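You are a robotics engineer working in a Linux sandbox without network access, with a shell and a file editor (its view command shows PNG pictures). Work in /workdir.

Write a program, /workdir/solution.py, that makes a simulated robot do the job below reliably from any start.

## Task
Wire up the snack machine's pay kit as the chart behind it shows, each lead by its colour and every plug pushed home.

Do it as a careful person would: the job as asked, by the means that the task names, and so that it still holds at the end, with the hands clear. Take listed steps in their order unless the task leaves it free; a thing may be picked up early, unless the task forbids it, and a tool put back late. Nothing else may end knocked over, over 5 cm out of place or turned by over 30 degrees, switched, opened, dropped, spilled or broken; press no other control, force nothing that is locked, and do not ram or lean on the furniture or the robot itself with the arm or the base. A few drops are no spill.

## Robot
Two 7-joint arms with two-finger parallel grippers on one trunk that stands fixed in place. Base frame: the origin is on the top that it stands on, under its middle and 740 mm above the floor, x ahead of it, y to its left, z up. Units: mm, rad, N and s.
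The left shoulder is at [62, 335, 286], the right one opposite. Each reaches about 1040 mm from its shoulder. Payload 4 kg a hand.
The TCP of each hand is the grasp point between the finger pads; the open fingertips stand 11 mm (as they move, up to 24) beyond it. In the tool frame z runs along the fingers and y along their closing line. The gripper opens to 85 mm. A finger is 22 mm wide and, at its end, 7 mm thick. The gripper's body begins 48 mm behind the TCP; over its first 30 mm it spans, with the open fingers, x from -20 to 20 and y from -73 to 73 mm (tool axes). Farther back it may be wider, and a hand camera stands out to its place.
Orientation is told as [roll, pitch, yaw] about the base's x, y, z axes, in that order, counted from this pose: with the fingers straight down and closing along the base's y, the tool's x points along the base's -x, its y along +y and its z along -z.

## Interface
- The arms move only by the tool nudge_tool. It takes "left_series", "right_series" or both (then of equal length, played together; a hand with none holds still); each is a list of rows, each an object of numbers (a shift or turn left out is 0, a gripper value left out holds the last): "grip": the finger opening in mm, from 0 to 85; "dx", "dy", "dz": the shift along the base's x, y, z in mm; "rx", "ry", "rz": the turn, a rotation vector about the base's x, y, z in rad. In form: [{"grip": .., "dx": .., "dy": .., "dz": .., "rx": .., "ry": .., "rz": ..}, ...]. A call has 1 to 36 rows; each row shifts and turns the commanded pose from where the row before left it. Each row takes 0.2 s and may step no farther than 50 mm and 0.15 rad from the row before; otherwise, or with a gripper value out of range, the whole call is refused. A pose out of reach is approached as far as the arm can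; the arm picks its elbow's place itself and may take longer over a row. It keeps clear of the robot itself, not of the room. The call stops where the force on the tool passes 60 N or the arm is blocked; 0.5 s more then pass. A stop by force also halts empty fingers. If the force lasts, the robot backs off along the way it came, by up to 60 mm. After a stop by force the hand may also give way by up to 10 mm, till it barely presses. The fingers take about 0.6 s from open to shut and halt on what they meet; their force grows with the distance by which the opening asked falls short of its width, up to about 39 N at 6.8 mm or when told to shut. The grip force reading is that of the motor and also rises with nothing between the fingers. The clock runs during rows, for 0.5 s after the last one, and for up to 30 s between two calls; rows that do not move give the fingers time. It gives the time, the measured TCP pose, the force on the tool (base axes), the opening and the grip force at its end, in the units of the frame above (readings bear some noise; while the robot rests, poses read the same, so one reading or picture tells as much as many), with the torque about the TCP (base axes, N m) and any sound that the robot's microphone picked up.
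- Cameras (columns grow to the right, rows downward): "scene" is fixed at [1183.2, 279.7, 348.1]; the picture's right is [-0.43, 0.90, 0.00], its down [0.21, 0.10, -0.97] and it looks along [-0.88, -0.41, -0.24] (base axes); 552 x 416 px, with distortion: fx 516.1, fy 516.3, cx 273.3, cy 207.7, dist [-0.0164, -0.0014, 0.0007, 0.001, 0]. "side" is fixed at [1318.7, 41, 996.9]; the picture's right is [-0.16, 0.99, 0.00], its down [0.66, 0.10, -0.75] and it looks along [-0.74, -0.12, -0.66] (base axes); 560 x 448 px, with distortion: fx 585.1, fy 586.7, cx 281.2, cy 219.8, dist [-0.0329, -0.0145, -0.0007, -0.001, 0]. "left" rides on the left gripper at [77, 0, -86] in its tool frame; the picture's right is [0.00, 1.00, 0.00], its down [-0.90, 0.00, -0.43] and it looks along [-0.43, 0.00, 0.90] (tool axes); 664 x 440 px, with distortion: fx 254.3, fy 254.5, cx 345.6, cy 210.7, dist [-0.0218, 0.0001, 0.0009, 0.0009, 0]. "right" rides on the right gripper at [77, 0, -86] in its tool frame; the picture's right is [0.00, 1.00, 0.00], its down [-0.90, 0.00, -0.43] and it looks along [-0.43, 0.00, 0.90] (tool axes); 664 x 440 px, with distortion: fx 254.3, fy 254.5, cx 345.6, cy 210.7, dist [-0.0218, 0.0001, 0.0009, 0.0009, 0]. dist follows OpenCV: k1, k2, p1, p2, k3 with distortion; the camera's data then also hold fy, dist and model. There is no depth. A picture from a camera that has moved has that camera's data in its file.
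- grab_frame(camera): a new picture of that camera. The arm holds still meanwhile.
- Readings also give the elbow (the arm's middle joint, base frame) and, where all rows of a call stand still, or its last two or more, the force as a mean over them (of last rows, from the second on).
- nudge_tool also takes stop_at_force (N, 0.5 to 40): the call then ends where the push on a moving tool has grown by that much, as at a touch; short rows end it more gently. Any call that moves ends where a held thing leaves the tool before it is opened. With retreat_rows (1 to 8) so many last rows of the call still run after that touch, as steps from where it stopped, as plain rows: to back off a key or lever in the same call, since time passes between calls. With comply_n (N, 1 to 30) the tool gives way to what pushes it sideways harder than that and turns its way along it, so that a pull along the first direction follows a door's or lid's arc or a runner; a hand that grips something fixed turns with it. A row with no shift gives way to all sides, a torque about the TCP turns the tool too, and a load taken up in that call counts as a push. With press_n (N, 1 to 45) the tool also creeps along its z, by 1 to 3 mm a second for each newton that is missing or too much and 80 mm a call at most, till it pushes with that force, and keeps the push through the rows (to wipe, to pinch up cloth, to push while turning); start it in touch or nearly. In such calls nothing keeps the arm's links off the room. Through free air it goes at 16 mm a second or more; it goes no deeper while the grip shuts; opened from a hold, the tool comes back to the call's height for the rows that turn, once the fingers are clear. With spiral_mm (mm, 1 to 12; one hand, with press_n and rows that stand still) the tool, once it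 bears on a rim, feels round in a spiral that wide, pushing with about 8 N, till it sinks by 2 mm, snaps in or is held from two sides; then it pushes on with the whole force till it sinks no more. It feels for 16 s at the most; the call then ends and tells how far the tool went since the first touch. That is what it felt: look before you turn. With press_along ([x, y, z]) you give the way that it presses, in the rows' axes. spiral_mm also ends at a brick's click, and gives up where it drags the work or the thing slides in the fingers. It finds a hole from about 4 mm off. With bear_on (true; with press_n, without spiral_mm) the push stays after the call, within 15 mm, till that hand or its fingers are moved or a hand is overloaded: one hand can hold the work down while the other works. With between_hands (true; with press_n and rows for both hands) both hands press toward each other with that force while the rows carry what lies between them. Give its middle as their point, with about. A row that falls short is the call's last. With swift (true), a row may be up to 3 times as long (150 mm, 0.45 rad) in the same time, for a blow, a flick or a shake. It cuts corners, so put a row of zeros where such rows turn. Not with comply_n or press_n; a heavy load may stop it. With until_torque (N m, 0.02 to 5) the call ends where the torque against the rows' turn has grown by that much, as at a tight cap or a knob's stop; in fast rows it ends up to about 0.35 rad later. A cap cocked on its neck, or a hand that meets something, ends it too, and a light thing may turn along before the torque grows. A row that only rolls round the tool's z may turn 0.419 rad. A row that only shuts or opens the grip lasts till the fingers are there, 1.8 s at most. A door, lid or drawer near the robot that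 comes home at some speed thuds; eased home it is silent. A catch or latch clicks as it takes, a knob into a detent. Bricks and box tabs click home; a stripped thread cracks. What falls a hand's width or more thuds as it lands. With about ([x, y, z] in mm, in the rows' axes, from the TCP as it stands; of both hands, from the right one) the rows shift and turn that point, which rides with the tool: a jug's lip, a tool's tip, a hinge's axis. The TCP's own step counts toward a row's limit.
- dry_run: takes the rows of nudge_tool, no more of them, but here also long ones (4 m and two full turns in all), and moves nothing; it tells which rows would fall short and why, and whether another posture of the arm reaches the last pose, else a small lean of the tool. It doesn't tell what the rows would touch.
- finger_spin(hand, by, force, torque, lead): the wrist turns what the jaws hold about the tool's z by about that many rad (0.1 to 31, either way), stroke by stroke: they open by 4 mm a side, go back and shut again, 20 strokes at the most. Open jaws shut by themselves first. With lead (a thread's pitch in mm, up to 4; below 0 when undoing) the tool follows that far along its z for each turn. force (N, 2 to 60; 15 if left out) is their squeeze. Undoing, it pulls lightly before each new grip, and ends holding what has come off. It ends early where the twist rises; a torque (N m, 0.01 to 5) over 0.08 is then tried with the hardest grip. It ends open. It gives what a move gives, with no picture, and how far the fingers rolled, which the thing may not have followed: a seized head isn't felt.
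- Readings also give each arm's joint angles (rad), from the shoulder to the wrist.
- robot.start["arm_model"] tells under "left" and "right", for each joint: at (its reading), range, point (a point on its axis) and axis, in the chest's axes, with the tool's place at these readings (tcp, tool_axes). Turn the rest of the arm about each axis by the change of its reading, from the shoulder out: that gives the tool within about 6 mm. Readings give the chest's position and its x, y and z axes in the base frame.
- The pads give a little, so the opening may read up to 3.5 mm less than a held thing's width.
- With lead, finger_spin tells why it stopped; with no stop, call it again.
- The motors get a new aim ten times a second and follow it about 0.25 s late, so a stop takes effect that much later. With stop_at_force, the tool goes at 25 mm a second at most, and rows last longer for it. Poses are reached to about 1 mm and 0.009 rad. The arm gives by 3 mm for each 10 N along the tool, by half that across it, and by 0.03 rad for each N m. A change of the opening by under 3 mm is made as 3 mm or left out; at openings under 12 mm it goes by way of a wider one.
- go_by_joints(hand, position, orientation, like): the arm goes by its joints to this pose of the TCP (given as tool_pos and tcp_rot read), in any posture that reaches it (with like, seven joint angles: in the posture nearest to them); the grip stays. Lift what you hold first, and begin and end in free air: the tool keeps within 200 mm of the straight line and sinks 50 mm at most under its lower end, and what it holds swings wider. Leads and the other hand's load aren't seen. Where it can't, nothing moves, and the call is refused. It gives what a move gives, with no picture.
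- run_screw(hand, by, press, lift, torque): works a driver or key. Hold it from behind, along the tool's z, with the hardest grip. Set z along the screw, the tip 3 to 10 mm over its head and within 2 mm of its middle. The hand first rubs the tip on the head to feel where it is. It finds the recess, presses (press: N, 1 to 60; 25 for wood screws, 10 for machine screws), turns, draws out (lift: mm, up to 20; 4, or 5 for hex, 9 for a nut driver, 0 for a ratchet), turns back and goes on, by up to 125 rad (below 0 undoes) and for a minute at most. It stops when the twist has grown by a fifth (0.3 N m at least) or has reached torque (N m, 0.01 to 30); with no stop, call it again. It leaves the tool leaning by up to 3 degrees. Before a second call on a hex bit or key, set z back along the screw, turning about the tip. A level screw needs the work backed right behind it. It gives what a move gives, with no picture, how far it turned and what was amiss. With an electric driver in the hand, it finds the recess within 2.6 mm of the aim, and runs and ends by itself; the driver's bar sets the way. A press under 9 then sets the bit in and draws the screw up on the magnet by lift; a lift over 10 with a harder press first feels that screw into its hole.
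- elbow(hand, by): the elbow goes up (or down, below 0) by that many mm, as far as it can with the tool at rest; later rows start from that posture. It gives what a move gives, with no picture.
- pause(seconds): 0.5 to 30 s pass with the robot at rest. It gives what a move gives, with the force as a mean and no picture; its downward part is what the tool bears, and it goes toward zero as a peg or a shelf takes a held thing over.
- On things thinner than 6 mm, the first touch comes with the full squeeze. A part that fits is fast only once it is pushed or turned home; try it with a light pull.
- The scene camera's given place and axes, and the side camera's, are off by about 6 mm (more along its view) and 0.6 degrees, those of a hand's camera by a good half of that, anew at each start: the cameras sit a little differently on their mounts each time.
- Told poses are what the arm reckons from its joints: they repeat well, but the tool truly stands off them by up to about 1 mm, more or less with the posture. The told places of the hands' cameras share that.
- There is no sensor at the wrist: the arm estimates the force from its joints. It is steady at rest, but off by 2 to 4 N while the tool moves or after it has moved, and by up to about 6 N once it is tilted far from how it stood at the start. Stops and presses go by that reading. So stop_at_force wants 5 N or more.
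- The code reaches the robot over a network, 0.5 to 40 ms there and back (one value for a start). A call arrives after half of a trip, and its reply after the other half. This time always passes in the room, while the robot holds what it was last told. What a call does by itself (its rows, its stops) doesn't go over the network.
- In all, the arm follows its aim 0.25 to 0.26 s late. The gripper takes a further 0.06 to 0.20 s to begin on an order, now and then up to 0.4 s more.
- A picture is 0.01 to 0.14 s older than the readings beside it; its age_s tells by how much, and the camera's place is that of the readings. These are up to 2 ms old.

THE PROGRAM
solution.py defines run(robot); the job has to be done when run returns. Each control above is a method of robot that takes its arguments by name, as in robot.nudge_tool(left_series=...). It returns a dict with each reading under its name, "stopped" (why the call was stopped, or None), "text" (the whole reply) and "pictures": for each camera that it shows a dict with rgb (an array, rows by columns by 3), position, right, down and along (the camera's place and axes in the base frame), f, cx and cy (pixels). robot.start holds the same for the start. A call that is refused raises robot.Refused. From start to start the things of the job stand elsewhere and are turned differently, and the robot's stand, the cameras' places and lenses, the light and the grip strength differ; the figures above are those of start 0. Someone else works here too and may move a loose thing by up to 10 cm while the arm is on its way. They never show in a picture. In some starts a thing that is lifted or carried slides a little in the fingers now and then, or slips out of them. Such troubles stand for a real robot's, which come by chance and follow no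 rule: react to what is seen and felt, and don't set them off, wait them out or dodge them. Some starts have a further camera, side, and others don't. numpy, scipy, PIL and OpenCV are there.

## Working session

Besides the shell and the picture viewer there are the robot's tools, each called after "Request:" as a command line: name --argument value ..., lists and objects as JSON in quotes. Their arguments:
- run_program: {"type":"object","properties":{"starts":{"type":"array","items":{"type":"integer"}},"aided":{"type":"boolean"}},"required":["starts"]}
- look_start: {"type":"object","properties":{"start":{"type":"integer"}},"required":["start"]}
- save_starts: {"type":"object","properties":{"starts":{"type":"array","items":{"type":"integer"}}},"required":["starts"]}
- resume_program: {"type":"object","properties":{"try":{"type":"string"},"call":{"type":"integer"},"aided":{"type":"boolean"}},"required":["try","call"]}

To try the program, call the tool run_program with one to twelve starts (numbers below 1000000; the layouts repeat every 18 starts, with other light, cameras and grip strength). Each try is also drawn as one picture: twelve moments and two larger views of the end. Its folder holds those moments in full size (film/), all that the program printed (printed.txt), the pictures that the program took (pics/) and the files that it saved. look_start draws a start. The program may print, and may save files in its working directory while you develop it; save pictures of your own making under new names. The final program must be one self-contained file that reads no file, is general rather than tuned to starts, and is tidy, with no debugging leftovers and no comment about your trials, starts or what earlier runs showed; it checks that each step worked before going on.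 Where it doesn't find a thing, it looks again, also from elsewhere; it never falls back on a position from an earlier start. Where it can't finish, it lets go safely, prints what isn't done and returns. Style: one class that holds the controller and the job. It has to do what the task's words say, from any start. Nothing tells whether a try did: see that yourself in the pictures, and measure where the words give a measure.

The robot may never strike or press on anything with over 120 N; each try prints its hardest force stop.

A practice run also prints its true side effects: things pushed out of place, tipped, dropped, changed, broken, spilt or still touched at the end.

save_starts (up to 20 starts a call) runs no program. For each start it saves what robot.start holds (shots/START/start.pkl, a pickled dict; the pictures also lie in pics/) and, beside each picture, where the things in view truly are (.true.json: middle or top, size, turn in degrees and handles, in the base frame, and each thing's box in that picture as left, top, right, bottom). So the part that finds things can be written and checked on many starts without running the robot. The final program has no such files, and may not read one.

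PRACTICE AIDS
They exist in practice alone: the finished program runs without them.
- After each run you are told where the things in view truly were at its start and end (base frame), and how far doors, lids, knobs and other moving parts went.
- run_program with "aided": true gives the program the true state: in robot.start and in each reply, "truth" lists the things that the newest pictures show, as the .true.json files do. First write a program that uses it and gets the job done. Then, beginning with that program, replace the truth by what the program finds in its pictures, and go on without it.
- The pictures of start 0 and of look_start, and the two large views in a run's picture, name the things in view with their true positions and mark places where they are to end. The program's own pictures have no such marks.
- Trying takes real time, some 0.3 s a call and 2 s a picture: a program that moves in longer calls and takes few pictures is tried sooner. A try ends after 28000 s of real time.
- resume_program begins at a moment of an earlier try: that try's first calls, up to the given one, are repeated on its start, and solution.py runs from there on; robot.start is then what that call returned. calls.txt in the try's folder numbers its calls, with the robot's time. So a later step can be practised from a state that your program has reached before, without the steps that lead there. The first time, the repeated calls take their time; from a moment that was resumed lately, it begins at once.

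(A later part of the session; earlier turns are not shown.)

Request:
run_program --starts '[369,370,371,372,373,374,375,376,377]'

```text
start 369: the program ran to its end; ended at 591 s after 322 calls; force stops 0; side effects: none; picture: runs/053_start369/film.png
truly, at the start (base frame, mm): red lead middle [364.0, -152.0, 3.0]; red plug middle [240.0, -194.0, 8.0], turned 76.0 degrees; red plug middle [273.0, -58.0, 8.0], turned 76.0 degrees; yellow lead middle [332.0, -218.0, 3.0]; yellow plug middle [127.0, -237.0, 8.0], turned 53.0 degrees; yellow plug middle [297.0, -15.0, 8.0], turned 53.0 degrees; green lead middle [527.0, -10.0, 4.0]; green plug middle [447.0, 87.0, 8.0], turned 71.0 degrees; green plug middle [392.0, -41.0, 8.0], turned 76.0 degrees; blue lead middle [628.0, -65.0, -4.0]; blue plug middle [666.0, 139.0, 8.0], turned 32.0 degrees; blue plug middle [436.0, -15.0, 8.0], turned 28.0 degrees
truly, at the end (base frame, mm): red lead middle [303.0, -145.0, 19.0]; red plug middle [186.0, -108.0, 40.0], turned 45.0 degrees; red plug middle [268.0, -27.0, 40.0], turned 45.0 degrees; yellow lead middle [327.0, -157.0, 14.0]; yellow plug middle [100.0, -192.0, 40.0], turned 45.0 degrees; yellow plug middle [372.0, 80.0, 40.0], turned 45.0 degrees; green lead middle [444.0, 8.0, 24.0]; green plug middle [454.0, 161.0, 40.0], turned 45.0 degrees; green plug middle [302.0, 10.0, 40.0], turned 45.0 degrees; blue lead middle [559.0, 56.0, 14.0]; blue plug middle [540.0, 245.0, 40.0], turned 45.0 degrees; blue plug middle [339.0, 44.0, 40.0], turned 45.0 degrees
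All eight plugs are home.

start 370: the program ran to its end; ended at 679 s after 369 calls; force stops 0; side effects: none; picture: runs/053_start370/film.png
truly, at the start (base frame, mm): red lead middle [250.0, -191.0, 3.0]; red plug middle [130.0, -138.0, 8.0], turned 34.0 degrees; red plug middle [247.0, -60.0, 8.0], turned 34.0 degrees; yellow lead middle [392.0, -249.0, 3.0]; yellow plug middle [189.0, -284.0, 8.0], turned 57.0 degrees; yellow plug middle [341.0, -49.0, 8.0], turned 57.0 degrees; green lead middle [584.0, -93.0, 3.0]; green plug middle [518.0, 21.0, 8.0], turned 62.0 degrees; green plug middle [453.0, -103.0, 8.0], turned 62.0 degrees; blue lead middle [576.0, -32.0, 3.0]; blue plug middle [640.0, 163.0, 8.0], turned 22.0 degrees; blue plug middle [381.0, 57.0, 8.0], turned 22.0 degrees
truly, at the end (base frame, mm): red lead middle [300.0, -148.0, 19.0]; red plug middle [186.0, -108.0, 40.0], turned 45.0 degrees; red plug middle [268.0, -27.0, 40.0], turned 45.0 degrees; yellow lead middle [330.0, -155.0, 14.0]; yellow plug middle [100.0, -192.0, 40.0], turned 45.0 degrees; yellow plug middle [373.0, 80.0, 40.0], turned 45.0 degrees; green lead middle [450.0, 14.0, 19.0]; green plug middle [454.0, 162.0, 40.0], turned 45.0 degrees; green plug middle [302.0, 10.0, 40.0], turned 45.0 degrees; blue lead middle [549.0, 38.0, 13.0]; blue plug middle [540.0, 245.0, 40.0], turned 45.0 degrees; blue plug middle [338.0, 43.0, 40.0], turned 45.0 degrees
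All eight plugs are home.

start 371: the program ran to its end; ended at 616 s after 349 calls; force stops 0; side effects: none; picture: runs/053_start371/film.png
truly, at the start (base frame, mm): red lead middle [315.0, -220.0, 3.0]; red plug middle [185.0, -210.0, 8.0], turned 53.0 degrees; red plug middle [269.0, -98.0, 8.0], turned 53.0 degrees; yellow lead middle [304.0, -276.0, 3.0]; yellow plug middle [104.0, -224.0, 8.0], turned 33.0 degrees; yellow plug middle [340.0, -72.0, 8.0], turned 33.0 degrees; green lead middle [468.0, 2.0, 3.0]; green plug middle [412.0, 120.0, 8.0], turned 56.0 degrees; green plug middle [334.0, 3.0, 8.0], turned 56.0 degrees; blue lead middle [646.0, -61.0, -6.0]; blue plug middle [617.0, 140.0, 8.0], turned 51.0 degrees; blue plug middle [442.0, -78.0, 8.0], turned 51.0 degrees
truly, at the end (base frame, mm): red lead middle [303.0, -145.0, 19.0]; red plug middle [186.0, -108.0, 40.0], turned 45.0 degrees; red plug middle [268.0, -27.0, 40.0], turned 46.0 degrees; yellow lead middle [329.0, -153.0, 14.0]; yellow plug middle [100.0, -192.0, 40.0], turned 45.0 degrees; yellow plug middle [372.0, 80.0, 40.0], turned 45.0 degrees; green lead middle [452.0, 15.0, 19.0]; green plug middle [454.0, 162.0, 40.0], turned 45.0 degrees; green plug middle [302.0, 10.0, 40.0], turned 45.0 degrees; blue lead middle [550.0, 46.0, 14.0]; blue plug middle [540.0, 245.0, 40.0], turned 45.0 degrees; blue plug middle [339.0, 44.0, 40.0], turned 45.0 degrees
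All eight plugs are home.

start 372: the program ran to its end; ended at 562 s after 326 calls; force stops 0; side effects: none; picture: runs/053_start372/film.png
truly, at the start (base frame, mm): red lead middle [283.0, -233.0, 3.0]; red plug middle [162.0, -182.0, 8.0], turned 35.0 degrees; red plug middle [277.0, -102.0, 8.0], turned 35.0 degrees; yellow lead middle [398.0, -290.0, -3.0]; yellow plug middle [192.0, -298.0, 8.0], turned 49.0 degrees; yellow plug middle [375.0, -86.0, 8.0], turned 49.0 degrees; green lead middle [594.0, 81.0, 3.0]; green plug middle [526.0, 194.0, 8.0], turned 63.0 degrees; green plug middle [462.0, 69.0, 8.0], turned 63.0 degrees; blue lead middle [647.0, 44.0, 3.0]; blue plug middle [572.0, 234.0, 8.0], turned 65.0 degrees; blue plug middle [452.0, -19.0, 8.0], turned 65.0 degrees
truly, at the end (base frame, mm): red lead middle [303.0, -146.0, 19.0]; red plug middle [186.0, -109.0, 40.0], turned 44.0 degrees; red plug middle [267.0, -27.0, 40.0], turned 45.0 degrees; yellow lead middle [330.0, -155.0, 14.0]; yellow plug middle [100.0, -192.0, 40.0], turned 45.0 degrees; yellow plug middle [372.0, 80.0, 40.0], turned 45.0 degrees; green lead middle [451.0, 12.0, 24.0]; green plug middle [454.0, 162.0, 40.0], turned 45.0 degrees; green plug middle [302.0, 10.0, 40.0], turned 45.0 degrees; blue lead middle [550.0, 46.0, 13.0]; blue plug middle [540.0, 245.0, 40.0], turned 45.0 degrees; blue plug middle [338.0, 44.0, 40.0], turned 45.0 degrees
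All eight plugs are home.

start 373: the program ran to its end; ended at 660 s after 356 calls; force stops 0; side effects: none; picture: runs/053_start373/film.png
truly, at the start (base frame, mm): red lead middle [371.0, -269.0, 5.0]; red plug middle [260.0, -196.0, 8.0], turned 25.0 degrees; red plug middle [389.0, -141.0, 8.0], turned 26.0 degrees; yellow lead middle [363.0, -219.0, 3.0]; yellow plug middle [163.0, -252.0, 8.0], turned 56.0 degrees; yellow plug middle [317.0, -18.0, 8.0], turned 56.0 degrees; green lead middle [530.0, 14.0, 3.0]; green plug middle [516.0, 146.0, 8.0], turned 38.0 degrees; green plug middle [406.0, 59.0, 8.0], turned 38.0 degrees; blue lead middle [614.0, -28.0, 3.0]; blue plug middle [579.0, 174.0, 8.0], turned 53.0 degrees; blue plug middle [410.0, -50.0, 8.0], turned 53.0 degrees
truly, at the end (base frame, mm): red lead middle [303.0, -146.0, 19.0]; red plug middle [186.0, -108.0, 40.0], turned 45.0 degrees; red plug middle [267.0, -27.0, 40.0], turned 45.0 degrees; yellow lead middle [330.0, -154.0, 14.0]; yellow plug middle [100.0, -192.0, 40.0], turned 45.0 degrees; yellow plug middle [373.0, 80.0, 40.0], turned 45.0 degrees; green lead middle [451.0, 12.0, 24.0]; green plug middle [454.0, 162.0, 40.0], turned 45.0 degrees; green plug middle [302.0, 10.0, 40.0], turned 45.0 degrees; blue lead middle [549.0, 45.0, 13.0]; blue plug middle [540.0, 245.0, 40.0], turned 45.0 degrees; blue plug middle [339.0, 44.0, 40.0], turned 45.0 degrees
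All eight plugs are home.

start 374: the program ran to its end; ended at 667 s after 376 calls; force stops 0; side effects: none; picture: runs/053_start374/film.png
truly, at the start (base frame, mm): red lead middle [387.0, -112.0, 3.0]; red plug middle [257.0, -107.0, 8.0], turned 56.0 degrees; red plug middle [336.0, 8.0, 8.0], turned 56.0 degrees; yellow lead middle [405.0, -275.0, -2.0]; yellow plug middle [199.0, -265.0, 8.0], turned 45.0 degrees; yellow plug middle [399.0, -68.0, 8.0], turned 45.0 degrees; green lead middle [648.0, -19.0, 4.0]; green plug middle [562.0, 84.0, 8.0], turned 71.0 degrees; green plug middle [520.0, -50.0, 8.0], turned 71.0 degrees; blue lead middle [625.0, 3.0, 3.0]; blue plug middle [627.0, 205.0, 8.0], turned 42.0 degrees; blue plug middle [418.0, 18.0, 8.0], turned 42.0 degrees
truly, at the end (base frame, mm): red lead middle [303.0, -145.0, 19.0]; red plug middle [186.0, -108.0, 40.0], turned 45.0 degrees; red plug middle [268.0, -27.0, 40.0], turned 45.0 degrees; yellow lead middle [329.0, -154.0, 13.0]; yellow plug middle [100.0, -192.0, 40.0], turned 45.0 degrees; yellow plug middle [373.0, 80.0, 40.0], turned 45.0 degrees; green lead middle [458.0, 22.0, 20.0]; green plug middle [454.0, 162.0, 40.0], turned 45.0 degrees; green plug middle [302.0, 10.0, 40.0], turned 45.0 degrees; blue lead middle [487.0, 13.0, 16.0]; blue plug middle [540.0, 245.0, 40.0], turned 45.0 degrees; blue plug middle [339.0, 43.0, 39.0], turned 45.0 degrees
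Setback: a move of the right arm ended early: stopped in row 4 (right hand): the held thing left the tool; the commanded pose is now the measured one.
All eight plugs are home.

start 375: the program ran to its end; ended at 717 s after 376 calls; force stops 0; side effects: none; picture: runs/053_start375/film.png
truly, at the start (base frame, mm): red lead middle [535.0, -136.0, 5.0]; red plug middle [420.0, -72.0, 8.0], turned 29.0 degrees; red plug middle [543.0, -6.0, 8.0], turned 28.0 degrees; yellow lead middle [471.0, -107.0, 3.0]; yellow plug middle [278.0, -30.0, 8.0], turned 26.0 degrees; yellow plug middle [532.0, 88.0, 8.0], turned 26.0 degrees; green lead middle [696.0, 79.0, 3.0]; green plug middle [736.0, 200.0, 8.0], turned 10.0 degrees; green plug middle [599.0, 175.0, 8.0], turned 10.0 degrees; blue lead middle [804.0, 110.0, -2.0]; blue plug middle [735.0, 302.0, 8.0], turned 63.0 degrees; blue plug middle [607.0, 53.0, 8.0], turned 63.0 degrees
truly, at the end (base frame, mm): red lead middle [445.0, -3.0, 20.0]; red plug middle [328.0, 33.0, 40.0], turned 46.0 degrees; red plug middle [409.0, 114.0, 40.0], turned 46.0 degrees; yellow lead middle [480.0, -3.0, 14.0]; yellow plug middle [242.0, -50.0, 40.0], turned 46.0 degrees; yellow plug middle [514.0, 222.0, 40.0], turned 45.0 degrees; green lead middle [593.0, 155.0, 23.0]; green plug middle [595.0, 303.0, 40.0], turned 45.0 degrees; green plug middle [443.0, 151.0, 40.0], turned 45.0 degrees; blue lead middle [654.0, 160.0, 13.0]; blue plug middle [681.0, 386.0, 40.0], turned 45.0 degrees; blue plug middle [480.0, 185.0, 40.0], turned 45.0 degrees
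All eight plugs are home.

start 376: the program ran to its end; ended at 689 s after 375 calls; force stops 0; side effects: none; picture: runs/053_start376/film.png
truly, at the start (base frame, mm): red lead middle [555.0, -81.0, 4.0]; red plug middle [460.0, 10.0, 8.0], turned 14.0 degrees; red plug middle [597.0, 43.0, 8.0], turned 14.0 degrees; yellow lead middle [534.0, -161.0, -4.0]; yellow plug middle [328.0, -155.0, 8.0], turned 46.0 degrees; yellow plug middle [524.0, 44.0, 8.0], turned 45.0 degrees; green lead middle [703.0, 120.0, 3.0]; green plug middle [704.0, 252.0, 8.0], turned 32.0 degrees; green plug middle [585.0, 179.0, 8.0], turned 32.0 degrees; blue lead middle [776.0, 127.0, 3.0]; blue plug middle [772.0, 332.0, 8.0], turned 44.0 degrees; blue plug middle [571.0, 137.0, 8.0], turned 44.0 degrees
truly, at the end (base frame, mm): red lead middle [445.0, -4.0, 20.0]; red plug middle [328.0, 33.0, 40.0], turned 45.0 degrees; red plug middle [409.0, 114.0, 40.0], turned 45.0 degrees; yellow lead middle [472.0, -13.0, 14.0]; yellow plug middle [242.0, -50.0, 40.0], turned 45.0 degrees; yellow plug middle [514.0, 222.0, 40.0], turned 45.0 degrees; green lead middle [592.0, 154.0, 21.0]; green plug middle [595.0, 303.0, 40.0], turned 44.0 degrees; green plug middle [443.0, 151.0, 40.0], turned 45.0 degrees; blue lead middle [681.0, 177.0, 13.0]; blue plug middle [681.0, 386.0, 40.0], turned 45.0 degrees; blue plug middle [480.0, 185.0, 40.0], turned 45.0 degrees
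All eight plugs are home.

start 377: the program ran to its end; ended at 730 s after 395 calls; force stops 0; side effects: none; picture: runs/053_start377/film.png
truly, at the start (base frame, mm): red lead middle [560.0, -122.0, 5.0]; red plug middle [430.0, -110.0, 8.0], turned 56.0 degrees; red plug middle [513.0, -1.0, 8.0], turned 52.0 degrees; yellow lead middle [473.0, -146.0, 3.0]; yellow plug middle [282.0, -52.0, 8.0], turned 25.0 degrees; yellow plug middle [544.0, 46.0, 8.0], turned 21.0 degrees; green lead middle [692.0, 155.0, 3.0]; green plug middle [681.0, 286.0, 8.0], turned 37.0 degrees; green plug middle [569.0, 203.0, 8.0], turned 37.0 degrees; blue lead middle [723.0, 147.0, 3.0]; blue plug middle [711.0, 352.0, 8.0], turned 47.0 degrees; blue plug middle [518.0, 149.0, 8.0], turned 47.0 degrees
truly, at the end (base frame, mm): red lead middle [444.0, -4.0, 19.0]; red plug middle [328.0, 33.0, 40.0], turned 45.0 degrees; red plug middle [409.0, 114.0, 40.0], turned 45.0 degrees; yellow lead middle [471.0, -13.0, 14.0]; yellow plug middle [242.0, -50.0, 40.0], turned 45.0 degrees; yellow plug middle [514.0, 222.0, 40.0], turned 45.0 degrees; green lead middle [592.0, 154.0, 21.0]; green plug middle [595.0, 303.0, 40.0], turned 45.0 degrees; green plug middle [443.0, 151.0, 40.0], turned 45.0 degrees; blue lead middle [681.0, 178.0, 13.0]; blue plug middle [681.0, 386.0, 40.0], turned 45.0 degrees; blue plug middle [480.0, 185.0, 40.0], turned 45.0 degrees
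All eight plugs are home.
```

View /workdir/runs/053_start374/film.png

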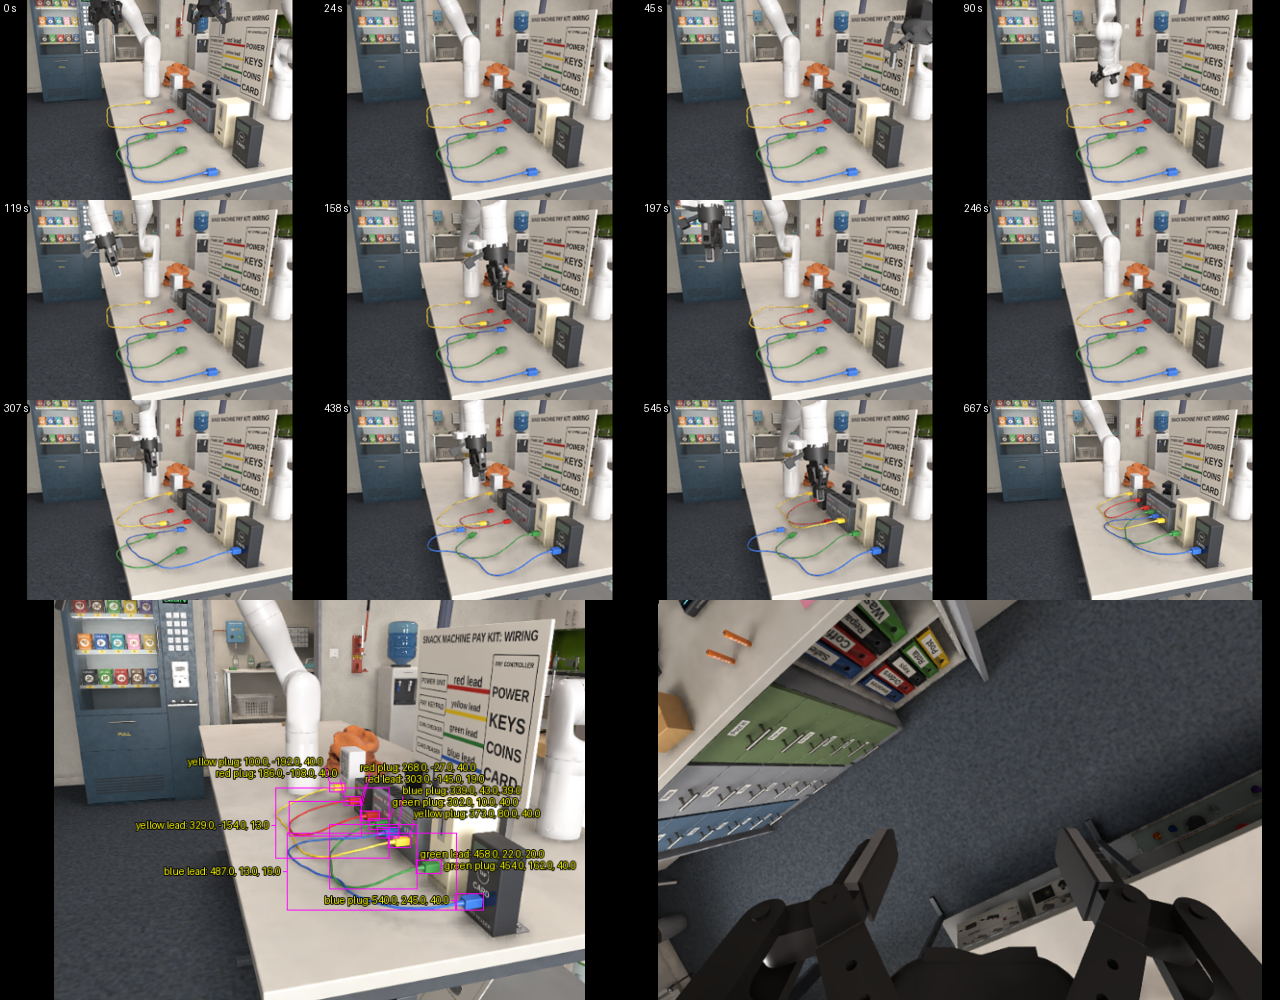

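```bash
cd /workdir && cmp core_052.py solution.py && echo "solution.py is the file that was tried" && grep -c -E "open\(|pickle|truth" solution.py; grep Setback runs/05[23]_*/printed.txt | cut -c1-150
```

```text
solution.py is the file that was tried
0
runs/052_start361/printed.txt:Setback: the red plug does not sit right in the fingers.
runs/052_start362/printed.txt:Setback: the green plug did not go home.
runs/052_start367/printed.txt:Setback: another lead lies over the blue plug.
runs/052_start368/printed.txt:Setback: the yellow plug did not go home.
runs/053_start374/printed.txt:Setback: a move of the right arm ended early: stopped in row 4 (right hand): the held thing left the tool; the commanded
```

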